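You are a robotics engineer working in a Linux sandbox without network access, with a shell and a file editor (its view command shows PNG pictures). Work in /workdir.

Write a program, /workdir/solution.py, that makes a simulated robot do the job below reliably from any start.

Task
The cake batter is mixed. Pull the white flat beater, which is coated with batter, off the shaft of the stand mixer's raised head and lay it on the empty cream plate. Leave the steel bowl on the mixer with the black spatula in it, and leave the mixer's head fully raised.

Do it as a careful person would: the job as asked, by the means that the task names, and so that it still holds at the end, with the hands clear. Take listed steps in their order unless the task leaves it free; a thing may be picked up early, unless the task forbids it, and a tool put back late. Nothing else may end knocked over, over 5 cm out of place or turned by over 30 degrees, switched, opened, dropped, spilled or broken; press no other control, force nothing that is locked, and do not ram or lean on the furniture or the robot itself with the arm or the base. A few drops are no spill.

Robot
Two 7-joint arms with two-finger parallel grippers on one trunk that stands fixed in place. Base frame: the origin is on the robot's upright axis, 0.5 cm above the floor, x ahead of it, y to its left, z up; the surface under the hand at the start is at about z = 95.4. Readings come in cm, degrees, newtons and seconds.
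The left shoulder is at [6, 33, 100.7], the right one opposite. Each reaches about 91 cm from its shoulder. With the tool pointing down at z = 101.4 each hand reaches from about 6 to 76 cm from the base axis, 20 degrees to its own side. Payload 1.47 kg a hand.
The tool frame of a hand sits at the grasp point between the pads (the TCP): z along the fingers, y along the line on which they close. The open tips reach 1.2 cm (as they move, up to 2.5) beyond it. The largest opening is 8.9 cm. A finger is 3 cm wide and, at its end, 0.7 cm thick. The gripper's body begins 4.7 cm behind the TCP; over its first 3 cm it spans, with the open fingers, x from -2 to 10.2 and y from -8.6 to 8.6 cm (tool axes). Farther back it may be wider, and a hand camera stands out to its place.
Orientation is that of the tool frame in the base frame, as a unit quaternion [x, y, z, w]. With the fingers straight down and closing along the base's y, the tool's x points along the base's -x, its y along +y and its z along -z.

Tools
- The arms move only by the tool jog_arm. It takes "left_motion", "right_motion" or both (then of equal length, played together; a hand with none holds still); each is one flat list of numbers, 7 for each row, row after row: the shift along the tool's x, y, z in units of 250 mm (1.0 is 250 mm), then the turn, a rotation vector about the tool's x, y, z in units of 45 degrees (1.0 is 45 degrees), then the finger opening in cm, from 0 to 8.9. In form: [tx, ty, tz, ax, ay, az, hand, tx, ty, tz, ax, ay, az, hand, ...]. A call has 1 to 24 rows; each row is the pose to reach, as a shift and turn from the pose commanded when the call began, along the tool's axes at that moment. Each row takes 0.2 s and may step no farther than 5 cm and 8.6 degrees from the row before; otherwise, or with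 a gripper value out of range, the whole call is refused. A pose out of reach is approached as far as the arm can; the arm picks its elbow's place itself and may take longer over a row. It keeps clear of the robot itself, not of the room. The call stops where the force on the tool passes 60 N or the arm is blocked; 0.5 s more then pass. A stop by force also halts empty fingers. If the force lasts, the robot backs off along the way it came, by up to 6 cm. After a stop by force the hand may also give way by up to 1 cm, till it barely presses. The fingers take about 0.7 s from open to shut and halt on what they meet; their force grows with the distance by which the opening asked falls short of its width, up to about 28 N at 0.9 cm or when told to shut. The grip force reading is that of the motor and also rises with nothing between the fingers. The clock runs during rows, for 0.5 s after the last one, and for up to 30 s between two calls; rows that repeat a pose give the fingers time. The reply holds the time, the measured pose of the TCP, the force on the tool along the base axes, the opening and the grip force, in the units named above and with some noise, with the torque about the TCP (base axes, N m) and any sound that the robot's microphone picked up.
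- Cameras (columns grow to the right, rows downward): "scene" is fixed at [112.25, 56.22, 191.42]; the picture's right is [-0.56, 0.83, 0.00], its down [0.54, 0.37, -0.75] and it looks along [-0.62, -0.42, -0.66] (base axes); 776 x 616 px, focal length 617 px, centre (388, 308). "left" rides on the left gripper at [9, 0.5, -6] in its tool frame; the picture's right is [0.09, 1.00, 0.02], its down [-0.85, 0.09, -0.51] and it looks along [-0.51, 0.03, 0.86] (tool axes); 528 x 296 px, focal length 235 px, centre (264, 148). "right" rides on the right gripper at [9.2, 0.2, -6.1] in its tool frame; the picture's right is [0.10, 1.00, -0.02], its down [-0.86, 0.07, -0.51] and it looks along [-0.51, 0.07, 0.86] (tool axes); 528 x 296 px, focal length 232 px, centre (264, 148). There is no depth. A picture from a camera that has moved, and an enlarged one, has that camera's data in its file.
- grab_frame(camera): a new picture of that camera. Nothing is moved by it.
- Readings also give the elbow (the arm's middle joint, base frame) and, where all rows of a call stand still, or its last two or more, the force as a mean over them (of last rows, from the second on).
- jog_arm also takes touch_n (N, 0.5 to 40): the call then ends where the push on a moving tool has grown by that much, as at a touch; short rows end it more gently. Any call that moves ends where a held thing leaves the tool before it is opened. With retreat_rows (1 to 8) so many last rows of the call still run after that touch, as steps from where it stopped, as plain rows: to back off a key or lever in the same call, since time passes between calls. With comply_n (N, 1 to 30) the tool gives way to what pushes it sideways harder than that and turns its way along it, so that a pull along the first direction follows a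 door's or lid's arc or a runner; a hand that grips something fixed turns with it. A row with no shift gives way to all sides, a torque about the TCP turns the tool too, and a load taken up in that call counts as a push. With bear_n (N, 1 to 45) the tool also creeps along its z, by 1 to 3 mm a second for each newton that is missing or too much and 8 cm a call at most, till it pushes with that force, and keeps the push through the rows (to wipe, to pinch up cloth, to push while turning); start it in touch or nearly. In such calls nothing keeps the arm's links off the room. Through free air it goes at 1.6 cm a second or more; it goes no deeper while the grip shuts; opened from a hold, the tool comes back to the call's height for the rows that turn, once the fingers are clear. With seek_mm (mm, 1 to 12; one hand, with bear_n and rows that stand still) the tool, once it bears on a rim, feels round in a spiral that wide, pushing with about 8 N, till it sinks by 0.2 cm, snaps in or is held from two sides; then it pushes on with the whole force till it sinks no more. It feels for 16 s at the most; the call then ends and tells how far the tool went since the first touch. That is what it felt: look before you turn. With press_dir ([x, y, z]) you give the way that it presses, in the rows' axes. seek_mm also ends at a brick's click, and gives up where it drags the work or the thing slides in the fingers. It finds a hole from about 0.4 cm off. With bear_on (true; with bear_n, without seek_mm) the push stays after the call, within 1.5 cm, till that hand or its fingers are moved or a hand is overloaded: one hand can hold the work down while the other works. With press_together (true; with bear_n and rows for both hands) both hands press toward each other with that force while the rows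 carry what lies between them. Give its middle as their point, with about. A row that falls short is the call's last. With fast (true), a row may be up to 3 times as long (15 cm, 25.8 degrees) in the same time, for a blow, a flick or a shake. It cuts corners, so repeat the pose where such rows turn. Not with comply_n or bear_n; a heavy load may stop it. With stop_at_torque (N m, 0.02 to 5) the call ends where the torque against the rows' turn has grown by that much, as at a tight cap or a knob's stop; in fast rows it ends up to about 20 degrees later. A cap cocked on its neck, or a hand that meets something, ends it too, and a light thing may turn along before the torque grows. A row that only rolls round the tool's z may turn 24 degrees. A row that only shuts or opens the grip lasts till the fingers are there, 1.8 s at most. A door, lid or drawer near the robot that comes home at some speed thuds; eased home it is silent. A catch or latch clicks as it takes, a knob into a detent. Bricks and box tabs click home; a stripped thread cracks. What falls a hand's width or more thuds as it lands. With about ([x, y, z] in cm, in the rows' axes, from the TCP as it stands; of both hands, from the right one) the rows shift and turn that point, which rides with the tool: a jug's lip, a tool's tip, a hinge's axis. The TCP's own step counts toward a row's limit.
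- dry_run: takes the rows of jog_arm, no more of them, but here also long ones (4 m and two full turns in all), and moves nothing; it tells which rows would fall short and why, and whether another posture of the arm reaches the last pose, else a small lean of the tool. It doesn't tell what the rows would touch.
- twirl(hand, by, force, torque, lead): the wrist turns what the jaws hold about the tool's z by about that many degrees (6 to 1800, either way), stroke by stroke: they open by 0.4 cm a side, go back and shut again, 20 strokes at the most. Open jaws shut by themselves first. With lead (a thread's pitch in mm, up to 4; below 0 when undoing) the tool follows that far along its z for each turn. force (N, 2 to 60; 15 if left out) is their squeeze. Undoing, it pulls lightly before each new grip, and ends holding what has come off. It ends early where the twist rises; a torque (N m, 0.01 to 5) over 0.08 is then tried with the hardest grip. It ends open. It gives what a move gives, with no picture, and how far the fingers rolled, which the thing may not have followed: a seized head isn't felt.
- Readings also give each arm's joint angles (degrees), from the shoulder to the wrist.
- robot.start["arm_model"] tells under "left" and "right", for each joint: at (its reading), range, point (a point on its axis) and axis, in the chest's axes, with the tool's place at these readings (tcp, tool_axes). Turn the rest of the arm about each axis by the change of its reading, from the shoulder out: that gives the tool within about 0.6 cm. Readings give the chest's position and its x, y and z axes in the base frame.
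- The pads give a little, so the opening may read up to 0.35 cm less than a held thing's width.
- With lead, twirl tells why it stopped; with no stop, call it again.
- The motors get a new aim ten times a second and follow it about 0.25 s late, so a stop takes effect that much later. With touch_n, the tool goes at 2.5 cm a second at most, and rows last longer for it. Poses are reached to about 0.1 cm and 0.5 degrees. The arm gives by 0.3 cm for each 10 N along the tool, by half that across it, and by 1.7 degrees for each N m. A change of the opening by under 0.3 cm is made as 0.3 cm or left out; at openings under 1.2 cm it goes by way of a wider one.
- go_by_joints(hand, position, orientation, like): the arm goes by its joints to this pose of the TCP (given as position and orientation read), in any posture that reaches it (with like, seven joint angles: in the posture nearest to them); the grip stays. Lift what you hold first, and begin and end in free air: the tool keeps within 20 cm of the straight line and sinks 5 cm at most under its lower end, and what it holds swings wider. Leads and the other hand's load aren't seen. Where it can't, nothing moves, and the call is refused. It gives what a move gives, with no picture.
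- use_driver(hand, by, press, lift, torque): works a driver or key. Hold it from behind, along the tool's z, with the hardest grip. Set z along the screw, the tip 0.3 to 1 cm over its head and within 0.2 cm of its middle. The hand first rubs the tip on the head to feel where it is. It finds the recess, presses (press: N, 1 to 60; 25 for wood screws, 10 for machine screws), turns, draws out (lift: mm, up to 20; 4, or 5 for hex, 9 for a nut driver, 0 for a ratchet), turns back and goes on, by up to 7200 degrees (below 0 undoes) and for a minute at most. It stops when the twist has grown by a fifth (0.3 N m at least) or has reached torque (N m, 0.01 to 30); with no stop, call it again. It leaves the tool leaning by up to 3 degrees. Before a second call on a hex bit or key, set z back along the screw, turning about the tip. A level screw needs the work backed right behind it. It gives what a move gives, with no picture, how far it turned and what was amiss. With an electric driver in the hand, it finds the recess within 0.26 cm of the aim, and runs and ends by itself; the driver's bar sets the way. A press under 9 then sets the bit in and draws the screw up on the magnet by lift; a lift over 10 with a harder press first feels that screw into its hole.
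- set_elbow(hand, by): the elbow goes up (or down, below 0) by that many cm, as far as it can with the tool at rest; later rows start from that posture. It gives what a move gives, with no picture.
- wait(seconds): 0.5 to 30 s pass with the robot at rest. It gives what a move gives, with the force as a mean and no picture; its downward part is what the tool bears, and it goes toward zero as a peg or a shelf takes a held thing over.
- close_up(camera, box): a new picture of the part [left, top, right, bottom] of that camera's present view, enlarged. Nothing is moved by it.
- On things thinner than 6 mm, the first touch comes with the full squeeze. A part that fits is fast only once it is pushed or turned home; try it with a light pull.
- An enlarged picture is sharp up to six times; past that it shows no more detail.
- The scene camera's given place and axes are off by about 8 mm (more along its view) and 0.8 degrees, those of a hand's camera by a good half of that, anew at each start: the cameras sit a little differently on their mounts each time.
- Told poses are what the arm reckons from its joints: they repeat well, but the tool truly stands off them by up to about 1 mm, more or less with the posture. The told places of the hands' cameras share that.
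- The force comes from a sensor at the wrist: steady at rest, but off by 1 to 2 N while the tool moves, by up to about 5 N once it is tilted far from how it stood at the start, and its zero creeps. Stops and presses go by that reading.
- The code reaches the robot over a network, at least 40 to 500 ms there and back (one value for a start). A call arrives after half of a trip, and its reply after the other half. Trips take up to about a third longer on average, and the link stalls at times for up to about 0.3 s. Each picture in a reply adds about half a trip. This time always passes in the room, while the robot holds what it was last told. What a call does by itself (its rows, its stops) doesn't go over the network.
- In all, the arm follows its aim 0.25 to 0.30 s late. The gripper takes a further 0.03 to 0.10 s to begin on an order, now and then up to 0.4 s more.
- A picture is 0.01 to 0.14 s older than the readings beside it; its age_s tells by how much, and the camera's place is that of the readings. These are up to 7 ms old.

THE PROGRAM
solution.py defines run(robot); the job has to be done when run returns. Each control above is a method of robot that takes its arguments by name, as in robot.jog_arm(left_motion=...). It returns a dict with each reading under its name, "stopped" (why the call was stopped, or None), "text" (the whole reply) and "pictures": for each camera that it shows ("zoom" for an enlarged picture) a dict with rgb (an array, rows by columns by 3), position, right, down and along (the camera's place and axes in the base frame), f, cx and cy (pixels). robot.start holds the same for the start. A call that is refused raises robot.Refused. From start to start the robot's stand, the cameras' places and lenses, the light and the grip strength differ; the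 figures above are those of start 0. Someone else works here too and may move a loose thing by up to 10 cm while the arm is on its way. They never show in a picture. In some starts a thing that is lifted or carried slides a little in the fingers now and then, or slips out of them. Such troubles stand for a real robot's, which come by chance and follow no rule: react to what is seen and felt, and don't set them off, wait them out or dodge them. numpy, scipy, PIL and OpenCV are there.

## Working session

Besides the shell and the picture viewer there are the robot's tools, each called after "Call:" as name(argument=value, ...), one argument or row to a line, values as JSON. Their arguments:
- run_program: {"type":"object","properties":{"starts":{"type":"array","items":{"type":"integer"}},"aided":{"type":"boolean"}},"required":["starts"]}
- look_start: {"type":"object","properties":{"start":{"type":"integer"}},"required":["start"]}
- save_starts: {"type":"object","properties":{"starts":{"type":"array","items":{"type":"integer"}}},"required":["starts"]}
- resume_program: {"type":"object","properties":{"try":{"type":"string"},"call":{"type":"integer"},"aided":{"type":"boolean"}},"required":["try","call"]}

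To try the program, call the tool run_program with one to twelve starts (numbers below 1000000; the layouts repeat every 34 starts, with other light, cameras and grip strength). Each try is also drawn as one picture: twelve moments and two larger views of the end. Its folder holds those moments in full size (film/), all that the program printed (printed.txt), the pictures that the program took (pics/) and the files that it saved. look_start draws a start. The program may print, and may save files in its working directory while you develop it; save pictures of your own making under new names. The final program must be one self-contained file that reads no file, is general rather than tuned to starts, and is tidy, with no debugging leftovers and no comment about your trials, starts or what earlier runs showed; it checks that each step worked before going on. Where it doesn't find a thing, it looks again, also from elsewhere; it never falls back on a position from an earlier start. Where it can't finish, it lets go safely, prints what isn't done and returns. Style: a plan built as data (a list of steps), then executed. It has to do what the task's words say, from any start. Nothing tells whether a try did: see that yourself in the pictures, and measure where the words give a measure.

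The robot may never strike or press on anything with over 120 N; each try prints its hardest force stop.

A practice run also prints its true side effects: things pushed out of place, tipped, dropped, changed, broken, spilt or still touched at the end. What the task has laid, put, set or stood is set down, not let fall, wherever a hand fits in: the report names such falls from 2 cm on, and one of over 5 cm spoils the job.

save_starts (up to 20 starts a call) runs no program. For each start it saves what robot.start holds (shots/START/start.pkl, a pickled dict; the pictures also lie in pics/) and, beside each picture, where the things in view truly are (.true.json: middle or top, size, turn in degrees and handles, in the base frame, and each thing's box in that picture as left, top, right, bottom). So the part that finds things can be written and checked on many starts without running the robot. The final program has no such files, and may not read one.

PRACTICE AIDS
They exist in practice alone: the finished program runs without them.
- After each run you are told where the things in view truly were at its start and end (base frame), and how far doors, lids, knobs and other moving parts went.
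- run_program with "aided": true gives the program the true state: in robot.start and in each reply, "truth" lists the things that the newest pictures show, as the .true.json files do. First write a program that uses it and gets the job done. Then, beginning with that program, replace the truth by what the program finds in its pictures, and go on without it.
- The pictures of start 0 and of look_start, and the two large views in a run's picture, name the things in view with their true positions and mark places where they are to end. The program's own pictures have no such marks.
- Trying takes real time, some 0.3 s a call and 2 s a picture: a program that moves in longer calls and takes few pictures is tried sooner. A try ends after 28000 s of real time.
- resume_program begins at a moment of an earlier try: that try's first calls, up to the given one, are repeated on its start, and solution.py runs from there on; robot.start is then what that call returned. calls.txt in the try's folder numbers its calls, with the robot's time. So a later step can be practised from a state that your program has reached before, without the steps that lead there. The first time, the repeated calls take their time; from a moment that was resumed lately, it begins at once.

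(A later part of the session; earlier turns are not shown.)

```bash
cd /workdir && cat src/00_head.py src/10_geom.py src/20_shapes.py src/25_vision.py
```

```text
"""Pull the flat beater off the stand mixer and lay it on the plate.

Things are found by fitting line drawings of them to the edges in the pictures. The mixer's head would sink under the
pull, so one hand steadies it while the other pulls; a hand that has to work alone braces its fingers against the
mixer's hub as it pulls. Lengths are in cm, angles in degrees, forces in N.
"""

from collections import namedtuple
from contextlib import suppress
from functools import cache
from itertools import product

import cv2
import numpy as np
from scipy import ndimage
from scipy.sparse.csgraph import dijkstra
from scipy.spatial.transform import Rotation

FULL_OPENING = 8.9
APPROACH_OPENING = 4.2
GRIP_AHEAD = 0.6  # from the TCP to the middle of the pads
GRIP_BELOW_MOUTH = 1.6
PULL_LENGTH = 3.0
STEADY_FORCE = 18
STEADIED_PULL = 45
LONE_PULL = 7.5  # what the raised head bears by itself
LEVER_PITCH = -13
SIDE_FORCE = 3.8  # across the head while pulling: the arm then springs straight off the shaft
ARM_STIFFNESS = 28
HOVER = 9
ATTEMPTS = 6

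LINK_RADII = (6.5, 7, 6, 6, 6.5, 6.5, 6, 5.5, 5, 4.5, 5, 5.5, 5.5, 5.5)
JOINT_WEIGHTS = np.array([0.6, 1.0, 0.5, 0.7, 0.3, 0.5, 0.25])
STRAIGHT_ELBOW = 35
TONE_MIX = np.float32([[0.33, 0.8, 0.8], [0.33, 0.8, -0.8], [0.33, -1.6, 0]])
RANDOM = np.random.default_rng(0)


# ---------------------------------------------------------------- geometry

X, Y, Z = np.eye(3)


def unit(v):
    v = np.asarray(v, float)
    return v / np.maximum(np.linalg.norm(v, axis=-1, keepdims=True), 1e-9)


def length(v):
    return np.linalg.norm(v, axis=-1)


def turn(axis, degrees):
    return Rotation.from_rotvec(np.multiply.outer(np.radians(degrees), axis)).as_matrix()


def pose(axes=np.eye(3), place=(0, 0, 0)):
    """A 4 x 4 rigid transform, or a stack of them."""
    axes = np.asarray(axes, float)
    frame = np.zeros(axes.shape[:-2] + (4, 4))
    frame[..., :3, :3], frame[..., :3, 3], frame[..., 3, 3] = axes, place, 1
    return frame


def pivot(point, rotation):
    return pose(rotation, point - rotation @ point)


def tool_axes(z, toward_camera):
    y = unit(np.cross(z, toward_camera))
    return np.c_[np.cross(y, z), y, z]


def shifted(frame, by):
    return pose(frame[..., :3, :3], frame[..., :3, 3] + by)


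def backed(frame, by):
    """The tool's pose drawn back along its fingers."""
    return shifted(frame, -by * frame[..., :3, 2])


def apply(frame, points):
    points = np.asarray(points, float)
    if points.ndim == 1:
        return frame[..., :3, :3] @ points + frame[..., :3, 3]
    return points @ np.swapaxes(frame[..., :3, :3], -1, -2) + frame[..., None, :3, 3]


def span(a, b, count):
    return np.linspace(np.asarray(a, float), np.asarray(b, float), count)


# ---------------------------------------------------------------- drawings of the things, in cm

def resampled(corners, spacing):
    """Evenly spaced points along a line through the corners, and its direction at each."""
    corners = np.array(corners, float)
    run = np.r_[0, np.cumsum(length(np.diff(corners, axis=0)))]
    marks = np.linspace(0, run[-1], max(2, round(run[-1] / spacing)) + 1)
    ends, middles = (np.transpose([np.interp(at, run, c) for c in corners.T])
                     for at in (marks, (marks[1:] + marks[:-1]) / 2))
    return middles, unit(np.diff(ends, axis=0))


def edge(corners, spacing, radius=0.0, away_from=(0, 0, 0)):
    """Outline rows (point, direction, outward, radius) for a sharp edge, or for one side of a round bar."""
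    points, directions = resampled(corners, spacing)
    return np.float32(np.c_[points, directions, points - away_from, np.full(len(points), radius)])


def bar(corners, spacing, radius):
    """Outline rows for both sides of a round bar."""
    return np.vstack([edge(corners, spacing, side * radius, (31, 17, 23)) for side in (-1, 1)])


def hoop(centre, radius, first, second, start=0, end=360):
    angles = np.radians(np.linspace(start, end, 61))[:, None]
    return centre + radius * (np.cos(angles) * first + np.sin(angles) * second)


def moved(frame, outline):
    rows = outline[:, :9].reshape(-1, 3, 3) @ frame[:3, :3].T
    rows[:, 0] += frame[:3, 3]
    return np.float32(np.c_[rows.reshape(-1, 9), outline[:, 9]])


def blade(*corners):
    return [(0, up, side) for side, up in corners]


BLADE_RIM = blade((-6.55, -5.7), (-6.7, -7), (-6.4, -8.7), (-5.7, -10.3), (-4.6, -11.9), (-3, -13.3), (-1.5, -14),
                  (0, -14.2), (1.5, -13.95), (3, -13.25), (4.5, -11.95), (5.6, -10.3), (6.35, -8.5), (6.65, -7), (6.5, -6))
SHOULDERS = blade((6.3, -5.5), (5.7, -4.85), (4.7, -4.45), (1, -4), (-1, -4), (-4.7, -4.45), (-5.7, -4.9))
PLATE_RADIUS = 10.4
RAISED_HEAD = pose(turn(X, 33))
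SEATED_BEATER = RAISED_HEAD @ pose(turn(Y, -26))
FINGER = np.array([(-1.45, 4.45, -1.2), (-1.45, 4.45, 1.2), (1.45, 4.45, 1.2), (1.45, 5.15, 1.25), (1.45, 5.35, -1.8)])

FINGERS_OUTLINE = np.vstack([edge(FINGER[k:k + 2] * (1, side, 1), spacing)
                             for side in (-1, 1) for k, spacing in enumerate((0.3, 0.25, 0.12, 0.3))])


def beater_outline(spacing):
    return np.vstack([
        edge(BLADE_RIM, spacing, 0.5, (0, -8, 0)), edge(BLADE_RIM[-3:], spacing, -0.5, (0, -8, 0)),
        bar(SHOULDERS[:4], spacing, 0.33), bar(SHOULDERS[4:], spacing, 0.33),
        bar(blade((0, -0.4), (0, -3)), spacing * 0.7, 0.95), bar(blade((0, -4.5), (0, -5.9)), spacing, 0.4),
        bar(blade((1.4, -8.5), (4, -10.1)), spacing, 0.58), edge(blade((-0.9, -0.25), (0.9, -0.25)), spacing * 0.7),
        edge(blade((-4.2, -7.75), (-2, -8.1), (-0.7, -7.7)), spacing)])


def head_outline(spacing):
    stripe = [(-5.85, 5.9, -17), (-5.85, 5.9, -2.7), (-5.85, 7.5, -2.7), (-5.85, 7.5, -17)]
    return np.vstack([edge(hoop((0, up, 1.55), radius, Z, -X, -10, 160), spacing)
                      for up, radius in ((1.6, 3.5), (3.2, 4.8), (5, 4.9))] + [edge(stripe, 2 * spacing)])


def mixer_outline(spacing):
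    return np.vstack([moved(SEATED_BEATER, beater_outline(spacing)), edge(hoop((0, -7.7, -12.2), 11, X, Y), 1.6 * spacing)])


def plate_outline(spacing):
    return edge(hoop((0, 0, 0), PLATE_RADIUS, X, Y), spacing)


# ---------------------------------------------------------------- seeing

class View:
    """A picture with its camera. Slack is how far (cm) what it shows may lie off by the camera's own error."""

    def __init__(self, picture, slack, correction=np.eye(4)):
        self.rgb, self.slack = picture["rgb"], slack
        self.f, self.centre = picture["f"], np.array([picture["cx"], picture["cy"]])
        axes = np.c_[picture["right"], picture["down"], picture["along"]]
        self.frame = correction @ pose(axes, picture["position"])
        self.fields = {}

    def project(self, points):
        local = apply(np.linalg.inv(self.frame), points)
        return self.centre + self.f * local[..., :2] / np.maximum(local[..., 2:], 1)

    def edges(self, blur):
        """Each pixel's edge direction as a vector at twice its angle, about 1 long on a clear edge."""
        level = int(round(2 * np.log2(max(blur, 0.7))))
        if level not in self.fields:
            blur = 2 ** (level / 2)
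            fine = max(0.8, 0.35 * blur)
            tones = np.log(self.rgb.astype(np.float32) + 25) @ TONE_MIX
            tones = cv2.GaussianBlur(tones, (0, 0), fine)
            dx, dy = (cv2.Sobel(tones, -1, *order) / 8 for order in ((1, 0), (0, 1)))
            tensor = np.stack([(dx * dx - dy * dy).sum(2), (2 * dx * dy).sum(2), (dx * dx + dy * dy).sum(2)], 2)
            near = cv2.GaussianBlur(tensor, (0, 0), blur)
            wide = cv2.GaussianBlur(tensor[..., 2], (0, 0), 2 * blur + 1)
            floor = 0.02 ** 2 / (fine * blur)
            self.fields[level] = near[..., :2] / np.sqrt((near[..., 2] + floor) * (2 * wide + floor))[..., None]
        return self.fields[level]

    def sample(self, field, local):
        """A field's values where points of the camera's frame appear."""
        depth = np.where(local[..., 2:] > 1, local[..., 2:], 1e-3)
        where = np.clip(self.centre - 0.5 + self.f * local[..., :2] / depth, -9, 9999).astype(np.float32)
        return cv2.remap(field, where, None, cv2.INTER_LINEAR)

    def match(self, outline, frames, scales, tolerance):
        """How well the outline lies on the picture's edges, in each of the frames: about 1 at best, 0 by chance."""
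        local = (np.linalg.inv(self.frame) @ frames).astype(np.float32)
        field = self.edges(tolerance * self.f / max(np.median(length(local[:, :3, 3])), 5))
        axes = local[:, :3, :3].transpose(0, 2, 1)
        scales = np.reshape(scales, (-1, 1, 1)).astype(np.float32)
        points = scales * (outline[:, :3] @ axes) + local[:, None, :3, 3]
        normals = np.cross(points, outline[:, 3:6] @ axes)
        normals /= length(normals)[..., None] + 1e-6
        side = np.sign(np.sum(normals * (outline[:, 6:9] @ axes), -1, keepdims=True))
        found = self.sample(field, points + side * scales * outline[:, 9:] * normals)
        a, b = normals[..., 0], normals[..., 1]
        return np.mean((found[..., 0] * (a * a - b * b) + found[..., 1] * 2 * a * b) / (a * a + b * b + 1e-6), 1)


def climb(score, guess, spread, tolerances):
    """The parameters near a guess that score best, by sampling ever closer round the best samples."""
    mean, shape = np.array(guess, float), np.diag(np.square(spread))
    for tolerance in tolerances:
        for _ in range(8):
            samples = RANDOM.multivariate_normal(mean, shape, 30 * len(mean), method="eigh")
            best = samples[np.argsort(-score(samples, tolerance))[:len(samples) // 6]]
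            shape = 0.35 * shape + 0.65 * (best - mean).T @ (best - mean) / len(best)
            mean = best.mean(0)
        shape *= 3
    return mean


def fit(outline, views, frame, scale, spread, tolerances, about=None):
    """Fit an outline to the views; gives its frame, its scale and its match in each view.

    Spread is the doubt about the guess: shifts along and turns about some axes (its own if none), and scale.
    """
    free, about = np.flatnonzero(spread), frame if about is None else about
    within = np.linalg.inv(about) @ frame

    def placed(samples):
        change = np.zeros((len(samples), 7))
        change[:, free] = samples[:, :len(free)]
        motion = pose(Rotation.from_rotvec(change[:, 3:6], degrees=True).as_matrix(), change[:, :3])
        return about @ motion @ within, scale + change[:, 6]

    def matches(samples, tolerance):
        frames, scales = placed(samples)
        errors = samples[:, len(free):].reshape(len(samples), -1, 2)
        return np.array([view.match(outline, shifted(frames, view.slack * errors[:, k] @ view.frame[:3, :2].T), scales, tolerance)
                         for k, view in enumerate(views)])

    def score(samples, tolerance):
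        return matches(samples, tolerance).sum(0) - 0.015 * np.sum(samples[:, len(free):] ** 2, 1)

    spread = np.r_[np.take(spread, free), np.full(2 * len(views), 0.7)]
    best = climb(score, np.zeros(len(spread)), spread, tolerances)[None]
    frames, scales = placed(best)
    return frames[0], scales[0], matches(best, tolerances[-1])[:, 0]


def best_fit(outline, views, guesses, spread, tolerances, about=None):
    fits = [fit(outline, views, frame, scale, spread, tolerances, about) for frame, scale in guesses]
    return max(fits, key=lambda found: found[2].sum())


def search(outline, views, low, high, variants, count=4, step=1.5):
    """The likeliest frames and scales of an outline in a region, out of some (axes, scale) variants."""
    grid = np.stack(np.meshgrid(*(np.arange(a, b + step, step) for a, b in zip(low, high)), indexing="ij"), -1)
    parts = np.array_split(grid.reshape(-1, 3), grid.size // 6000 + 1)
    totals = np.zeros((len(variants),) + grid.shape[:3])
    for total, (axes, scale) in zip(totals, variants):
        for view in views:
            found = [view.match(outline, pose(np.tile(axes, (len(part), 1, 1)), part), scale, 0.4 * step) for part in parts]
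            total += ndimage.maximum_filter(np.concatenate(found).reshape(total.shape), 1 + 2 * round(view.slack / step))
    best = totals.max(0)
    peaks = np.argwhere(best == ndimage.maximum_filter(best, 5))
    peaks = [tuple(peak) for peak in peaks[np.argsort(-best[tuple(peaks.T)])[:count]]]
    chosen = [variants[np.argmax(totals[(slice(None),) + peak])] for peak in peaks]
    return [(pose(axes, grid[peak]), scale) for peak, (axes, scale) in zip(peaks, chosen)]
```

```bash
cd /workdir && cat src/70_job.py
```

```text
# ---------------------------------------------------------------- the job

class Job:
    """What is known of the room, and the steps of the job."""

    def __init__(self, robot):
        self.link = Link(robot)
        self.scene, self.left, self.right = SceneCamera(self.link), Hand(self.link, "left"), Hand(self.link, "right")
        self.taker = self.right
        self.mixer = self.head = self.plate = self.beater = None
        self.grip = self.grip_postures = self.grasp = self.rest = self.laying = None
        self.stage = "unseen"

    def state(self):
        return "held" if self.taker.held else self.stage

    # ---- moving about

    def other(self, hand):
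        return self.left if hand is self.right else self.right

    def room(self, clutter=7):
        """The obstacles that stand still, with things up to some height lying anywhere on the counter."""
        if self.mixer is None:
            return [box(pose(), (25, -200, 0), (200, 200, 108)), box(pose(), (42, -200, 0), (200, 200, 152))]
        return self.head.body() + self.mixer.stand() + self.mixer.surroundings() + [self.mixer.worktop(clutter)]

    def space(self, hand):
        obstacles = self.room() + [self.other(hand).shape()]
        if self.beater and not self.taker.held:
            balls = self.beater.balls()
            obstacles.append(cluster(balls[:, :3], balls[:, 3]))
        return Space(hand.arm, hand.carried(), obstacles)

    def travel(self, hand, goal):
        hand.withdraw()
        hand.travel(self.space(hand), goal)

    def face(self, hand, target, eyes):
        """Bring a hand's camera to one of the eyes, the first ones being the better, if there is a way."""
        hand.set_fingers(FULL_OPENING)
        poses = hand.vantages(eyes, target)
        costs = np.repeat(15 * np.arange(len(eyes)), len(poses) // len(eyes))
        choice = self.space(hand).choose(poses[:, None], costs, hand.joints, 2.5)
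        if choice:
            with suppress(Refusal):
                self.travel(hand, choice[1][0])
        hand.settle()

    def overlook(self, hand, target, bearing=0):
        """Bring a hand's camera over a place on the counter, from its shoulder's side."""
        home = unit((hand.arm.points[0] - target) * (1, 1, 0))
        self.face(hand, target, [target + far * turn(Z, bearing + aside) @ home + up * Z
                                 for far in (24, 34, 44, 56) for aside, up in ((0, 30), (15, 40), (-15, 40))])

    def back_off(self):
        """Take the hands off the mixer and out of tight places."""
        with suppress(Trouble):
            if self.taker.way_out and not self.taker.held:
                self.taker.set_fingers(3)
        for hand in (self.taker, self.other(self.taker)):
            with suppress(Trouble):
                hand.withdraw()
        if self.stage != "off":
            self.stage = "unseen"

    # ---- finding things

    def find_mixer(self):
        headings = [(turn(Z, heading), 0.96) for heading in (-8, 8, 24)]
        cameras = (self.left, self.right, self.scene)
        for height, aside in ((134, 0), (145, 8), (126, -8)):
            for hand, y in ((self.right, -18), (self.left, 24)):
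                self.face(hand, (62, 15 + aside, 118), [(x, y + aside, height + up) for x in (24, 28, 20) for up in (0, 5)])
                hand.calibrate()
            views = [camera.look() for camera in cameras]
            guesses = search(mixer_outline(2.5), views, (40, -10, 105), (92, 50, 145), headings, 6)
            frame, scale, _ = best_fit(mixer_outline(1), views, guesses, (1, 1, 1, 0, 0, 6, 0.05), (1, 0.5, 0.25))
            views = [camera.look(Mixer(frame, scale).at(0, -6, -6), 13) for camera in cameras]
            frame, scale, match = best_fit(mixer_outline(0.6), views, [(frame, scale)] * 3,
                                           (0.4, 0.4, 0.4, 0, 0, 2, 0.015), (0.3, 0.15, 0.1))
            if match.mean() > 0.33:
                self.mixer = Mixer(frame, scale)
                self.head, self.beater = self.mixer.head, self.mixer.seated
                return
        raise Trouble("the mixer was not found")

    def spot_plate(self, cameras):
        """Look for the plate's rim in front of the mixer; tells whether it was seen."""
        views, (x, y, _) = [camera.look() for camera in cameras], self.mixer.at(3, -44, 0)
        if self.plate:
            heights, sizes, spread = (self.plate.frame[2, 3],), (self.plate.scale,), (1, 1, 0, 0, 0, 0, 0)
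        else:
            heights, sizes = self.mixer.counter + np.array((2, 4)), self.mixer.scale * np.array((0.95, 1.05))
            spread = (1, 1, 0.6, 0, 0, 0, 0.03)
        guesses = search(plate_outline(2), views, (x - 30, y - 30, heights[0]), (x + 30, y + 24, heights[-1]),
                         [(np.eye(3), size) for size in sizes])
        frame, scale, match = best_fit(plate_outline(1), views, guesses, spread, (1, 0.5, 0.25))
        seen = match.max() > 0.5 if self.plate else np.sort(match)[-2] > 0.55
        if seen:
            self.plate = Plate(frame, scale)
        return seen

    def find_plate(self):
        self.plate = None
        for aside, bearing in ((0, 0), (-12, 25), (12, -25)):
            self.overlook(self.right, self.mixer.at(3, aside - 44, -31), bearing)
            self.right.calibrate()
            if aside:
                self.overlook(self.left, self.mixer.at(3, aside - 44, -31))
            if self.spot_plate((self.left, self.right, self.scene)):
                rim = hoop(apply(np.linalg.inv(self.mixer.frame), self.plate.frame[:3, 3]), PLATE_RADIUS * self.plate.scale, X, Y)
                self.scene.align(np.vstack([mixer_outline(1), edge(rim / self.mixer.scale, 1)]), self.mixer.frame, self.mixer.scale)
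                return
        raise Trouble("the plate was not found")

    def plate_has_moved(self):
        """Look at the plate again, with the free hand's camera too if the others don't show it."""
        before, free = self.plate.frame[:3, 3], self.other(self.taker)
        for bearing in (None, 0, 25, -25):
            if bearing is not None:
                self.overlook(free, before, bearing)
            if self.spot_plate((self.taker, free, self.scene)):
                return length(self.plate.frame[:3, 3] - before) > 1.2
        raise Trouble("the plate was lost from sight")

    def measure_beater(self, views, spread, least=0.25):
        guesses = [(self.beater.frame, self.beater.scale)] * 3
        frame, scale, match = best_fit(beater_outline(0.5), views, guesses, spread, (0.8 * spread[0], 0.2, 0.1))
        if match.mean() < least:
            raise Trouble("the beater is not where it was expected")
        self.beater = Beater(frame, scale)

    def measure_held(self):
        """See how the beater sits in the fingers: it may have pivoted or slid between the pads."""
        hand, held = self.taker, self.taker.held
        views = [hand.look(), self.scene.look(apply(hand.pose, held.middle()), 14)]
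        pinch = hand.pose @ pose(tool_axes(Y, held.frame[:3, 1]), GRIP_AHEAD * Z)
        fits = [fit(beater_outline(0.7), views, hand.pose @ held.swung(swing).frame, held.scale,
                    (0.4, 0.4, 0.03, 4, 0, 6, 0), (0.5, 0.25, 0.12), pinch) for swing in (0, 0, -12, 12, 25, 40, 55, 70, 85)]
        frame, scale, match = fits[np.argmax([found[2].sum() + 0.08 * (k < 2) for k, found in enumerate(fits)])]
        if match.mean() > 0.2:
            hand.held = Beater(np.linalg.inv(hand.pose) @ frame, scale)

    # ---- taking the beater off

    def lift(self):
        return self.mixer.frame[:3, :3] @ (0, -2, 6)

    def choose_grip(self):
        """The right hand takes the beater if it can; the farther the plate, the more the hand has to lean over it."""
        for hand, pitches in ((self.right, (-6, 0, 6, 12)), (self.left, (LEVER_PITCH,))):
            grips, routes = list(product(range(24, 55, 6), pitches)), []
            for grip in grips:
                grasp = self.beater.grasp(*grip)
                off = shifted(grasp, -PULL_LENGTH * self.mixer.up_shaft)
                routes.append([grasp, backed(grasp, 7), backed(grasp, 15), backed(grasp, 7), off, shifted(off, self.lift())])
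            distance = length(self.plate.frame[:3, 3] - hand.arm.points[1])
            best = np.interp(distance, (70, 84), (27, 45)), np.interp(distance, (76, 86), (6, -4))
            space = Space(hand.arm, gripper_balls(APPROACH_OPENING), self.room())
            choice = space.choose(routes, 8 * np.abs(np.subtract(grips, best)).sum(1), hand.joints, 0.8)
            if choice:
                self.taker, self.grip, self.grip_postures = hand, grips[choice[0]], choice[1]
                self.stage = "for both hands" if hand is self.right else "for one hand"
                return
        raise Trouble("the beater is out of reach")

    def steady_head(self):
        hand, mixer = self.left, self.mixer
        hand.set_fingers(0)
        leans = list(product((-30, -15, 0, 15, 30), (9, 16, 24, 32)))
        routes = [[shifted(mixer.head.press(*lean), k * mixer.to_nose) for k in (3.5, 6)] for lean in leans]
        space = Space(hand.arm, hand.carried(), self.room() + [self.taker.shape(self.grip_postures[:5])])
        choice = space.choose(routes, [abs(swing) + abs(tilt - 24) for swing, tilt in leans], hand.joints, 1.0)
        if choice is None:
            raise Trouble("the mixer's head is out of reach")
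        over = routes[choice[0]][0]
        self.travel(hand, choice[1][1])
        self.measure_beater([self.scene.look(self.beater.middle(), 12), self.taker.look()], (0.1, 0, 0, 0, 0, 0, 0), 0.15)
        hand.way_out = [over, backed(over, 14)]
        hand.reach(over)
        rest = hand.settle()
        if not hand.glide(shifted(over, -5 * mixer.to_nose), 0.25, touch_n=5):
            raise Trouble("the fingers did not meet the mixer's head")
        wanted = rest + STEADY_FORCE * unit(mixer.to_nose - 0.2 * mixer.up_shaft)
        lacking = wanted - hand.reading("contact_force")
        for _ in range(8):
            lacking = wanted - hand.nudge(-lacking / ARM_STIFFNESS)
            if lacking @ mixer.to_nose < 3:
                return
        if lacking @ mixer.to_nose > STEADY_FORCE / 2:
            raise Trouble("the mixer's head gives way")

    def reach_sleeve(self):
        """Bring the open fingers round the sleeve, looking at it twice on the way."""
        hand, views = self.taker, []
        hand.set_fingers(FULL_OPENING)
        self.travel(hand, self.grip_postures[2])
        hand.settle()
        hand.calibrate()
        hand.opening = APPROACH_OPENING
        for back in (5.5, 4.5):
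            views.append(hand.look())
            self.measure_beater(views, (0.4, 0.4, 0.4, 0, 2, 0, 0))
            hand.way_out.insert(0, hand.pose)
            hand.reach(backed(self.beater.grasp(*self.grip), back))
            hand.settle()
        if hand.glide(self.beater.grasp(*self.grip), 0.4, touch_n=6):
            raise Trouble("the fingers met something beside the sleeve")
        self.rest = hand.settle()

    def feel_for_hub(self):
        hand = self.taker
        hand.opening = 3
        hand.reach(backed(hand.pose, 0.6), 0.3)
        if not hand.glide(shifted(hand.pose, 2 * self.mixer.up_shaft), 0.1, touch_n=2.5):
            raise Trouble("the fingers did not meet the hub")

    def grip_sleeve(self):
        hand = self.taker
        hand.set_fingers(0)
        self.grasp = hand.pose
        if abs(hand.reading("gripper_width") - 2 * self.beater.scale) > 0.4:
            raise Trouble("the fingers did not close on the sleeve")

    def draw(self, by, tilt=0):
        """Draw the gripped sleeve a little down the shaft, giving way sideways; tells the pull and how far it has come."""
        hand, up = self.taker, self.mixer.up_shaft
        load = hand.reading("contact_force") - self.rest
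        side = load - (load @ up) * up - SIDE_FORCE * self.mixer.across
        load = hand.nudge(side / (1.5 * ARM_STIFFNESS) - by * up, tilt) - self.rest
        return load @ up, (apply(self.grasp, Z) - apply(hand.pose, Z)) @ up

    def give_up_pull(self):
        self.taker.nudge((self.taker.reading("contact_force") - self.rest) / ARM_STIFFNESS)
        self.taker.glide(self.grasp, 0.4)
        raise Trouble("the beater did not come off")

    def lever(self):
        """Rock the fingers on the hub's edge, which unseats the beater with no more pull than the head bears."""
        pull = 0
        for _ in range(22):
            pull, gone = self.draw((LONE_PULL - pull) / 20, 0.9)
            if gone > 1:
                return
        self.give_up_pull()

    def pull(self):
        limit = STEADIED_PULL if self.taker is self.right else LONE_PULL
        pull, gone = self.draw(0.15)
        for _ in range(45):
            if gone > PULL_LENGTH - 0.3 or pull > limit:
                break
            pull, gone = self.draw(0.15 if gone < 1.5 else PULL_LENGTH - gone)
        if pull > 2 or gone < 2:
            self.give_up_pull()
        self.taker.held, self.taker.way_out, self.stage = self.beater.moved(np.linalg.inv(self.grasp)), [], "off"

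    def release_head(self):
        self.other(self.taker).withdraw()

    def lift_clear(self):
        self.taker.reach(shifted(self.taker.pose, self.lift()), 0.5, touch_n=8)

    # ---- laying it on the plate

    def layings(self, held):
        """Tool poses in which the beater lies about flat and just meets the plate, and how poor each of them is."""
        middle = self.plate.frame[:3, 3]
        inward = unit((self.taker.arm.points[0] - middle) * (1, 1, 0))
        heading, nod, bank, short = np.transpose(list(product(range(0, 360, 15), (0, 6), (-24, -12, 0, 12, 24), (0, 1.5, 3))))
        axes = turn(Z, heading) @ turn(X, nod) @ turn(Y, bank + 90 * np.sign(held.frame[2, 0]))
        tools = pose(axes, middle + np.outer(short, inward)) @ np.linalg.inv(pose(held.frame[:3, :3], held.middle()))
        sink = np.minimum(self.plate.gap(tools, held.balls()), self.plate.gap(tools, gripper_balls(2 * held.scale + 1)))
        fall = np.maximum(0.4 * self.plate.scale - sink, 0)
        kept = (tools[:, :3, 2] @ inward < 0.3) & (fall < 3.5)
        return shifted(tools, np.outer(-sink, Z))[kept], (60 * fall + 40 * short)[kept]

    def carry(self):
        """Hover over the plate. A beater that hangs askew is to meet it tip first and pivot back as the hand sinks."""
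        hand, held = self.taker, self.taker.held
        space = Space(hand.arm, hand.carried()[:3], self.room(6))
        swung = np.degrees(np.arctan2(-held.frame[2, 1], -held.frame[0, 1]))
        for back in (swung - min(swung, 20), swung - 30, swung):
            tools, costs = self.layings(held.swung(-back))
            arc = [held.swung(-back).tip() - held.swung(-back * k).tip() for k in (0, 0.33, 0.67, 1)]
            for batch in np.array_split(np.argsort(costs), len(costs) // 80 + 1)[:len(costs)]:
                paths = tools[batch, None] @ pose(np.tile(np.eye(3), (4, 1, 1)), arc)
                routes = np.stack([paths[:, -1], paths[:, 0], shifted(paths[:, 0], HOVER * Z)], 1)
                choice = space.choose(routes, costs[batch], hand.joints, 1.0, 10)
                if choice:
                    self.laying = paths[choice[0]]
                    self.travel(hand, choice[1][2])
                    return
        raise Trouble("the plate is out of reach")

    def make_way(self):
        """Where the left hand carries, the right one leaves the room over the plate to it."""
        if self.taker is self.left:
            middle = self.plate.frame[:3, 3]
            self.face(self.right, middle, [(x, middle[1] - 28, middle[2] + up) for x in (36, 30) for up in (34, 42)])

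    def line_up(self):
        for _ in range(4):
            self.taker.settle()
            before = self.taker.held.middle()
            self.measure_held()
            if not self.plate_has_moved() and length(self.taker.held.middle() - before) < 1:
                return
            self.carry()

    def lay(self):
        hand, end = self.taker, self.laying[-1]
        hand.way_out = [hand.pose]
        for tool in self.laying:
            if length(tool[:3, 3] + 2 * Z - hand.pose[:3, 3]) > 1:
                hand.glide(shifted(tool, 2 * Z), 0.5, touch_n=6)
        if not hand.glide(shifted(end, -3 * Z), 0.25, touch_n=4) or hand.pose[2, 3] > end[2, 3] + 3:
            raise Trouble("the plate was not felt where it was seen")
        if self.plate_has_moved():
            raise Trouble("the plate was moved")
        self.beater, hand.held = hand.held.moved(hand.pose), None
        hand.opening = hand.reading("gripper_width") + 1
        hand.nudge(0.25 * Z)
        hand.way_out = [backed(hand.pose, 4), shifted(backed(hand.pose, 8), 8 * Z)]
        hand.withdraw()

    def check_beater(self):
        self.overlook(self.taker, self.plate.frame[:3, 3])
        self.plate_has_moved()
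        self.measure_beater([camera.look(self.beater.middle(), 13) for camera in (self.taker, self.scene)], (1, 1, 1, 8, 8, 8, 0), 0.35)
        off = self.beater.middle() - self.plate.frame[:3, 3]
        if length(off[:2]) > 4.5 * self.plate.scale or abs(off[2]) > 2.5:
            raise Trouble("the beater does not lie on the plate")
        self.stage = "done"


Step = namedtuple("Step", "name action")

PLANS = {
    "unseen": [
        Step("find the mixer", Job.find_mixer),
        Step("find the plate", Job.find_plate),
        Step("choose a grip", Job.choose_grip),
    ],
    "for both hands": [
        Step("steady the mixer's head", Job.steady_head),
        Step("reach for the beater's sleeve", Job.reach_sleeve),
        Step("grip the sleeve", Job.grip_sleeve),
        Step("pull the beater off", Job.pull),
        Step("let go of the head", Job.release_head),
        Step("lift the beater clear", Job.lift_clear),
    ],
    "for one hand": [
        Step("reach for the beater's sleeve", Job.reach_sleeve),
        Step("feel for the hub", Job.feel_for_hub),
        Step("grip the sleeve", Job.grip_sleeve),
        Step("ease the beater out of its seat", Job.lever),
        Step("pull the beater off", Job.pull),
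        Step("lift the beater clear", Job.lift_clear),
    ],
    "held": [
        Step("see how the beater is held", Job.measure_held),
        Step("make way", Job.make_way),
        Step("carry the beater to the plate", Job.carry),
        Step("line it up", Job.line_up),
        Step("lay it on the plate", Job.lay),
    ],
    "off": [
        Step("see that it lies there", Job.check_beater),
    ],
}


def run(robot):
    job, setbacks = Job(robot), 0
    while job.state() in PLANS and setbacks < ATTEMPTS:
        for step in PLANS[job.state()]:
            try:
                step.action(job)
            except Trouble as trouble:
                print(f"could not {step.name}: {trouble}")
                setbacks += 1
                job.back_off()
                break
    if job.state() != "done":
        print("not done:", job.state())
```

```bash
cd /workdir && cat src/30_arm.py src/40_plan.py src/50_things.py
```

```text
# ---------------------------------------------------------------- arms

def gripper_balls(opening):
    """Balls (x, y, z, radius) that cover a gripper and its camera, in the tool frame."""
    half, ahead = opening / 2, 1.3 * (1 - (opening / FULL_OPENING) ** 2)
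    balls = [(0, 0, -27, 5.2), (0, 0, -22, 4.8), (0, 0, -17, 4.2), (0, 0, -13, 4.2), (-4.7, 0, -10.3, 2.3),
             (5, 0, -10.5, 1.2), (7.5, 0, -9, 1.2), (9.8, 0, -7.2, 2.1)]
    for side in (-1, 1):
        balls += [(0, 4 * side, -16, 1.8), (0, 2 * side, -10, 3.4), (0, 2.6 * side, -7, 2.6),
                  (0, side * (0.75 * half + 3.6), ahead - 6.4, 1.7), (0, side * (half + 1.3), ahead - 3.2, 1.5)]
        balls += [(x, side * (half + 0.4), ahead + z, 0.7) for x in (-0.8, 0.8) for z in (0.5, -1.2)]
    return np.array(balls, float)


class Arm:
    """Kinematics of one arm, for many postures at once."""

    def __init__(self, start, hand):
        model = start["arm_model"][hand]
        chest = pose(np.transpose(start["chest axes"]), start["chest position"])
        self.zero = np.array(model["at"])
        self.low, self.high = np.transpose(model["range"]) + [[4], [-4]]
        self.points = apply(chest, model["point"])
        self.axes = unit(model["axis"] @ chest[:3, :3].T)
        self.tool = chest @ pose(Rotation.from_matrix(np.transpose(model["tool_axes"])).as_matrix(), model["tcp"])

    def forward(self, joints):
        """Tool poses, and a point on each joint's axis and its direction."""
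        frame, points, axes = pose(np.tile(np.eye(3), (len(joints), 1, 1))), [], []
        for point, axis, angle in zip(self.points, self.axes, (joints - self.zero).T):
            points.append(apply(frame, point))
            axes.append(frame[:, :3, :3] @ axis)
            rotation = turn(axis, angle)
            frame = frame @ pose(rotation, point - rotation @ point)
        return frame @ self.tool, np.stack(points, 1), np.stack(axes, 1)

    def solve(self, targets, seeds, rounds=50):
        """Postures near the seeds for the target poses, and which of them get there."""
        joints = np.array(seeds, float)
        targets = np.broadcast_to(targets, (len(joints), 4, 4))
        todo = np.arange(len(joints))
        for _ in range(rounds):
            if not len(todo):
                break
            tool, points, axes = self.forward(joints[todo])
            twist = Rotation.from_matrix(targets[todo, :3, :3] @ tool[:, :3, :3].transpose(0, 2, 1)).as_rotvec()
            miss = np.c_[targets[todo, :3, 3] - tool[:, :3, 3], 20 * twist]
            size = length(miss)
            miss *= np.minimum(1, 10 / np.maximum(size, 1e-9))[:, None]
            slope = np.concatenate([np.cross(axes, tool[:, None, :3, 3] - points), 20 * axes], 2)
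            for _ in range(2):
                step = (slope @ np.linalg.solve(slope.transpose(0, 2, 1) @ slope + np.eye(6), miss[..., None]))[..., 0]
                slope[((joints[todo] <= self.low) & (step < 0)) | ((joints[todo] >= self.high) & (step > 0))] = 0
            step *= np.minimum(1, 0.4 / np.maximum(np.abs(step).max(1), 1e-9))[:, None]
            joints[todo] = np.clip(joints[todo] + np.degrees(step), self.low, self.high)
            todo = todo[size > 0.03]
        return joints, ~np.isin(np.arange(len(joints)), todo)

    def random_postures(self, count):
        return RANDOM.uniform(self.low, self.high, (count, 7)) * [0.6, 0.7, 0.6, 0.8, 1, 0.8, 1] + [0, 0, 0, 20, 0, 0, 0]

    def balls(self, joints, carried):
        """Centres and radii of balls that cover the arm and what its tool frame carries."""
        tool, points, axes = self.forward(joints)
        shoulder, upper, elbow, wrist = (points[:, i] for i in (1, 2, 3, 5))
        forearm = axes[:, 4] * np.sign(np.sum(axes[:, 4] * (wrist - elbow), 1))[:, None]
        centres = [shoulder + k * (upper - shoulder) for k in (0, 0.3, 0.6, 0.85)] + [elbow]
        centres += [shoulder + 6 * axes[:, 1], elbow - 6 * axes[:, 3], wrist - 29 * forearm - 4 * axes[:, 3]]
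        centres += [wrist - k * forearm for k in (28, 21, 14, 7, 0)] + [wrist + 5 * axes[:, 5]]
        centres = np.concatenate([np.stack(centres, 1), apply(tool, carried[:, :3])], 1)
        return centres, np.r_[LINK_RADII, carried[:, 3]]


# ---------------------------------------------------------------- free space

def box(frame, low, high, rounding=0.0):
    """Signed distance to a box with rounded edges."""
    inverse, middle, half = np.linalg.inv(frame), np.add(low, high) / 2, np.subtract(high, low) / 2

    def distance(points):
        out = np.abs(apply(inverse, points) - middle) - (half - rounding)
        return length(np.maximum(out, 0)) + np.minimum(out.max(-1), 0) - rounding
    return distance


def rod(a, b, radius):
    """Signed distance to a rod with round ends."""
    a, along = np.asarray(a, float), np.subtract(b, a)
    return lambda p: length(p - a - np.clip((p - a) @ along / (along @ along), 0, 1)[..., None] * along) - radius


def drum(a, b, radius):
    """Signed distance to a cylinder with flat ends."""
    middle, axis, half = np.add(a, b) / 2, unit(np.subtract(b, a)), length(np.subtract(b, a)) / 2

    def distance(points):
        along = (points - middle) @ axis
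        out = np.stack([length(points - middle - along[..., None] * axis) - radius, np.abs(along) - half], -1)
        return length(np.maximum(out, 0)) + np.minimum(out.max(-1), 0)
    return distance


def cluster(centres, radii):
    """Signed distance to a set of balls."""
    def distance(points):
        squares = np.sum(points ** 2, -1)[..., None] - 2 * points @ centres.T + np.sum(centres ** 2, -1)
        return (np.sqrt(np.maximum(squares, 0)) - radii).min(-1)
    return distance


def gap(obstacles, centres, radii):
    return np.min([(distance(centres) - radii).min(-1) for distance in obstacles], 0)


TRUNK = [rod((-9, 0, 74), (-9, 0, 150), 4.5), rod((-8, -5, 153), (-8, 5, 153), 9),
         box(pose(), (-16, -45, 60), (16, 45, 78))]


class Space:
    """The postures that one arm can take among some obstacles, and ways between them."""

    def __init__(self, arm, carried, obstacles):
        self.arm, self.carried, self.obstacles = arm, carried, obstacles + TRUNK

    def clearance(self, joints):
        centres, radii = self.arm.balls(np.atleast_2d(joints), self.carried)
        hand = len(LINK_RADII)
        foot = rod(centres[0, 0], centres[0, 0] - 27 * Z, 7)(centres[:, hand - 2:]) - radii[hand - 2:]
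        own = length(centres[:, hand:, None] - centres[:, None, :8]) - radii[hand:, None] - radii[:8]
        return np.min([gap(self.obstacles, centres, radii), foot.min(1), own.min((1, 2))], 0)

    def is_open(self, a, b, margin):
        """Whether the straight way keeps the margin, which may shrink toward a tight end."""
        count = int(np.abs(b - a).sum() / 3) + 3
        room = self.clearance(span(a, b, count))
        ramp = 0.15 * np.arange(count)
        return np.all(room > np.minimum(margin, np.minimum(room[0] + ramp, room[-1] + ramp[::-1]) - 0.3))

    def choose(self, routes, costs, near, margin, tries=24):
        """The best of several routes of tool poses: its index and its postures, or None.

        A route begins with its hardest pose, and the arm must get from each pose to the next without turning over.
        """
        routes = np.asarray(routes)
        index = np.repeat(np.arange(len(routes)), tries)
        seeds = self.arm.random_postures(len(index))
        seeds[::tries] = near
        chain, room = seeds[:, None], np.full(len(index), 8.0)
        for k in range(routes.shape[1]):
            joints, good = self.arm.solve(routes[index, k], chain[:, -1])
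            good &= (joints[:, 3] > STRAIGHT_ELBOW) & ((np.abs(joints - chain[:, -1]).max(1) < 60) | (k == 0))
            if good.any():
                room[good] = np.minimum(room[good], self.clearance(joints[good]))
                good &= room > margin
            if not good.any():
                return None
            index, room, chain = index[good], room[good], np.concatenate([chain, joints[:, None]], 1)[good]
        elbow_height = self.arm.forward(chain[:, 1])[1][:, 3, 2]
        total = np.broadcast_to(costs, len(routes))[index] + self.strain(chain[:, 1:], near).max(1) - 4 * elbow_height
        best = np.argmin(total + 150 / (room - margin + 0.5))
        return index[best], chain[best, 1:]

    def strain(self, joints, near):
        """How awkward postures are: far from a given one, stretched, or close to the joints' limits."""
        to_limit = np.minimum(joints - self.arm.low, self.arm.high - joints)
        cramp = np.maximum(25 - to_limit, 0).sum(-1) + np.maximum(STRAIGHT_ELBOW + 25 - joints[..., 3], 0)
        return 0.5 * np.abs(joints - near) @ JOINT_WEIGHTS + 3 * cramp

    def way(self, start, goal, margin):
        """Postures that lead from start to goal by straight joint moves: the shortest way on a random map, or None."""
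        if self.is_open(start, goal, margin):
            return [start, goal]
        vias = span(start, goal, 900) + RANDOM.normal(size=(900, 7)) * RANDOM.uniform(4, 45, (900, 1))
        vias = RANDOM.permutation(np.clip(vias, self.arm.low, self.arm.high))
        nodes = np.vstack([start, goal, vias[self.clearance(vias) > margin][:120]])
        places = self.arm.forward(nodes)[0][:, :3, 3]
        costs = length(places[:, None] - places) + 0.3 * np.abs(nodes[:, None] - nodes) @ JOINT_WEIGHTS + 5
        is_open = cache(lambda a, b: self.is_open(nodes[a], nodes[b], margin))
        for _ in range(500):
            onward = dijkstra(costs, indices=1, return_predecessors=True)[1]
            if onward[0] < 0:
                break
            route = [0]
            while route[-1] != 1:
                route.append(onward[route[-1]])
            blocked = [leg for leg in zip(route, route[1:]) if not is_open(*leg)]
            if not blocked:
                return list(nodes[route])
            for a, b in blocked:
                costs[a, b] = costs[b, a] = np.inf
        return None

    def hops(self, a, b, longest):
        """A straight joint move, cut into pieces in which the tool goes nearly straight too."""
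        track = self.arm.forward(span(a, b, 13))[0][:, :3, 3]
        sinks = min(track[0, 2], track[-1, 2]) - track[:, 2].min()
        if np.abs(b - a).max() < 30 and sinks < 2 and length(np.diff(track, axis=0)).sum() < longest:
            return [b]
        return self.hops(a, (a + b) / 2, longest) + self.hops((a + b) / 2, b, longest)


# ---------------------------------------------------------------- the things

class Thing:
    """Something that was found: its frame, and its size against the drawings above."""

    def __init__(self, frame, scale):
        self.frame, self.scale = frame, scale

    def at(self, *point):
        return apply(self.frame, self.scale * np.array(point, float))

    def moved(self, motion):
        return type(self)(motion @ self.frame, self.scale)


class Beater(Thing):
    """Origin at the sleeve's mouth, x across the blade's plane, y up the shaft."""

    def middle(self):
        return self.at(0, -7.4, 0)

    def tip(self):
        return self.at(0, -14.2, 0)

    def balls(self):
        rim = resampled(BLADE_RIM + SHOULDERS, 1.2)[0]
        inside = [(0, a, b) for a in (-7, -9, -11, -12.5) for b in (-3, -1, 1, 3)]
        centres = np.vstack([rim, inside, span((0, -0.8, 0), (0, -5, 0), 5)])
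        radii = np.r_[np.full(len(centres) - 5, 0.6), np.ones(5)]
        return np.c_[apply(self.frame, self.scale * centres), self.scale * radii]

    def grasp(self, roll, pitch):
        """A tool pose on the sleeve, camera over the blade: rolled round it from square on, and pitched to its mouth."""
        z = turn(Y, roll) @ turn(Z, pitch) @ X
        return self.frame @ pose(tool_axes(z, -Y), -GRIP_BELOW_MOUTH * self.scale * Y - GRIP_AHEAD * z)

    def swung(self, angle):
        """The beater in a tool's frame, after it has pivoted between the pads, away from the camera."""
        return self.moved(pivot(GRIP_AHEAD * Z, turn(Y, -angle)))


class Head(Thing):
    """Origin at the mouth of the seated beater's sleeve, y up the shaft, z toward the nose."""

    def sunk(self, angle):
        return self.moved(pivot(self.at(0, 1, -15.4), turn(self.frame[:3, 0], angle)))

    def body(self):
        s = self.scale
        return [box(self.frame, s * np.array((-5.9, 4.6, -23)), s * np.array((5.9, 15.4, 7.7)), 2.5),
                drum(self.at(0, 1.6, 1.55), self.at(0, 5, 1.55), 3.7 * s),
                drum(self.at(0, 2.6, 1.55), self.at(0, 5, 1.55), 4.9 * s), rod(self.at(0, -1.2, 0), self.at(0, 2, 0), 0.6)]

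    def press(self, swing, tilt):
        """A tool pose with the edge of the shut fingertips on the nose."""
        axes = tool_axes(turn(Z, swing) @ turn(Y, tilt) @ X, Z)
        return self.frame @ pose(axes, self.scale * np.array((0, 11.3, 7.6)) + axes @ (1.5, 0, -2.5))


class Mixer(Thing):
    """Origin at the mouth of the seated beater's sleeve, y level toward the column, z up."""

    def __init__(self, frame, scale):
        super().__init__(frame, scale)
        self.head = Head(frame @ RAISED_HEAD, scale)
        self.seated = Beater(frame @ SEATED_BEATER, scale)
        self.across, self.up_shaft, self.to_nose = self.head.frame[:3, :3].T
        self.counter = self.at(0, 0, -33.9)[2]

    def block(self, low, high):
        return box(self.frame, self.scale * np.array(low), self.scale * np.array(high))

    def stand(self):
        """Column, foot, bowl and spatula."""
        return [self.block((-5.5, 3.5, -34), (5.5, 18, -8.5)), self.block((-10.7, -17, -34), (10.7, 21, -30)),
                drum(self.at(0, -7.7, -34), self.at(0, -7.7, -12), 11.2 * self.scale),
                rod(self.at(-2.9, -14, -16.6), self.at(-5.8, -21.8, -4.8), 1.3)]

    def surroundings(self):
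        """Room left for whatever else stands on the counter: behind the mixer, beyond it and past the board."""
        return [self.block((-18, 26, -34), (90, 90, 12)), self.block((20, -8, -34), (90, 90, -16)),
                self.block((-32, -160, -34), (90, -76, -12))]

    def worktop(self, height):
        return self.block((-32, -200, -130), (120, 200, -33.9 + height))


class Plate(Thing):
    """Origin at the middle of the rim."""

    def gap(self, frame, balls):
        """How high some balls in a frame are over the dish, or over the utensils that may lie round it."""
        centres = apply(frame, balls[:, :3]) - self.frame[:3, 3]
        surface = np.interp(length(centres[..., :2]) / self.scale, (5.5, 10.4, 12, 14), (-1.5, 0, 0, 4.5))
        return np.min(centres[..., 2] - self.scale * surface - balls[:, 3], -1)
```

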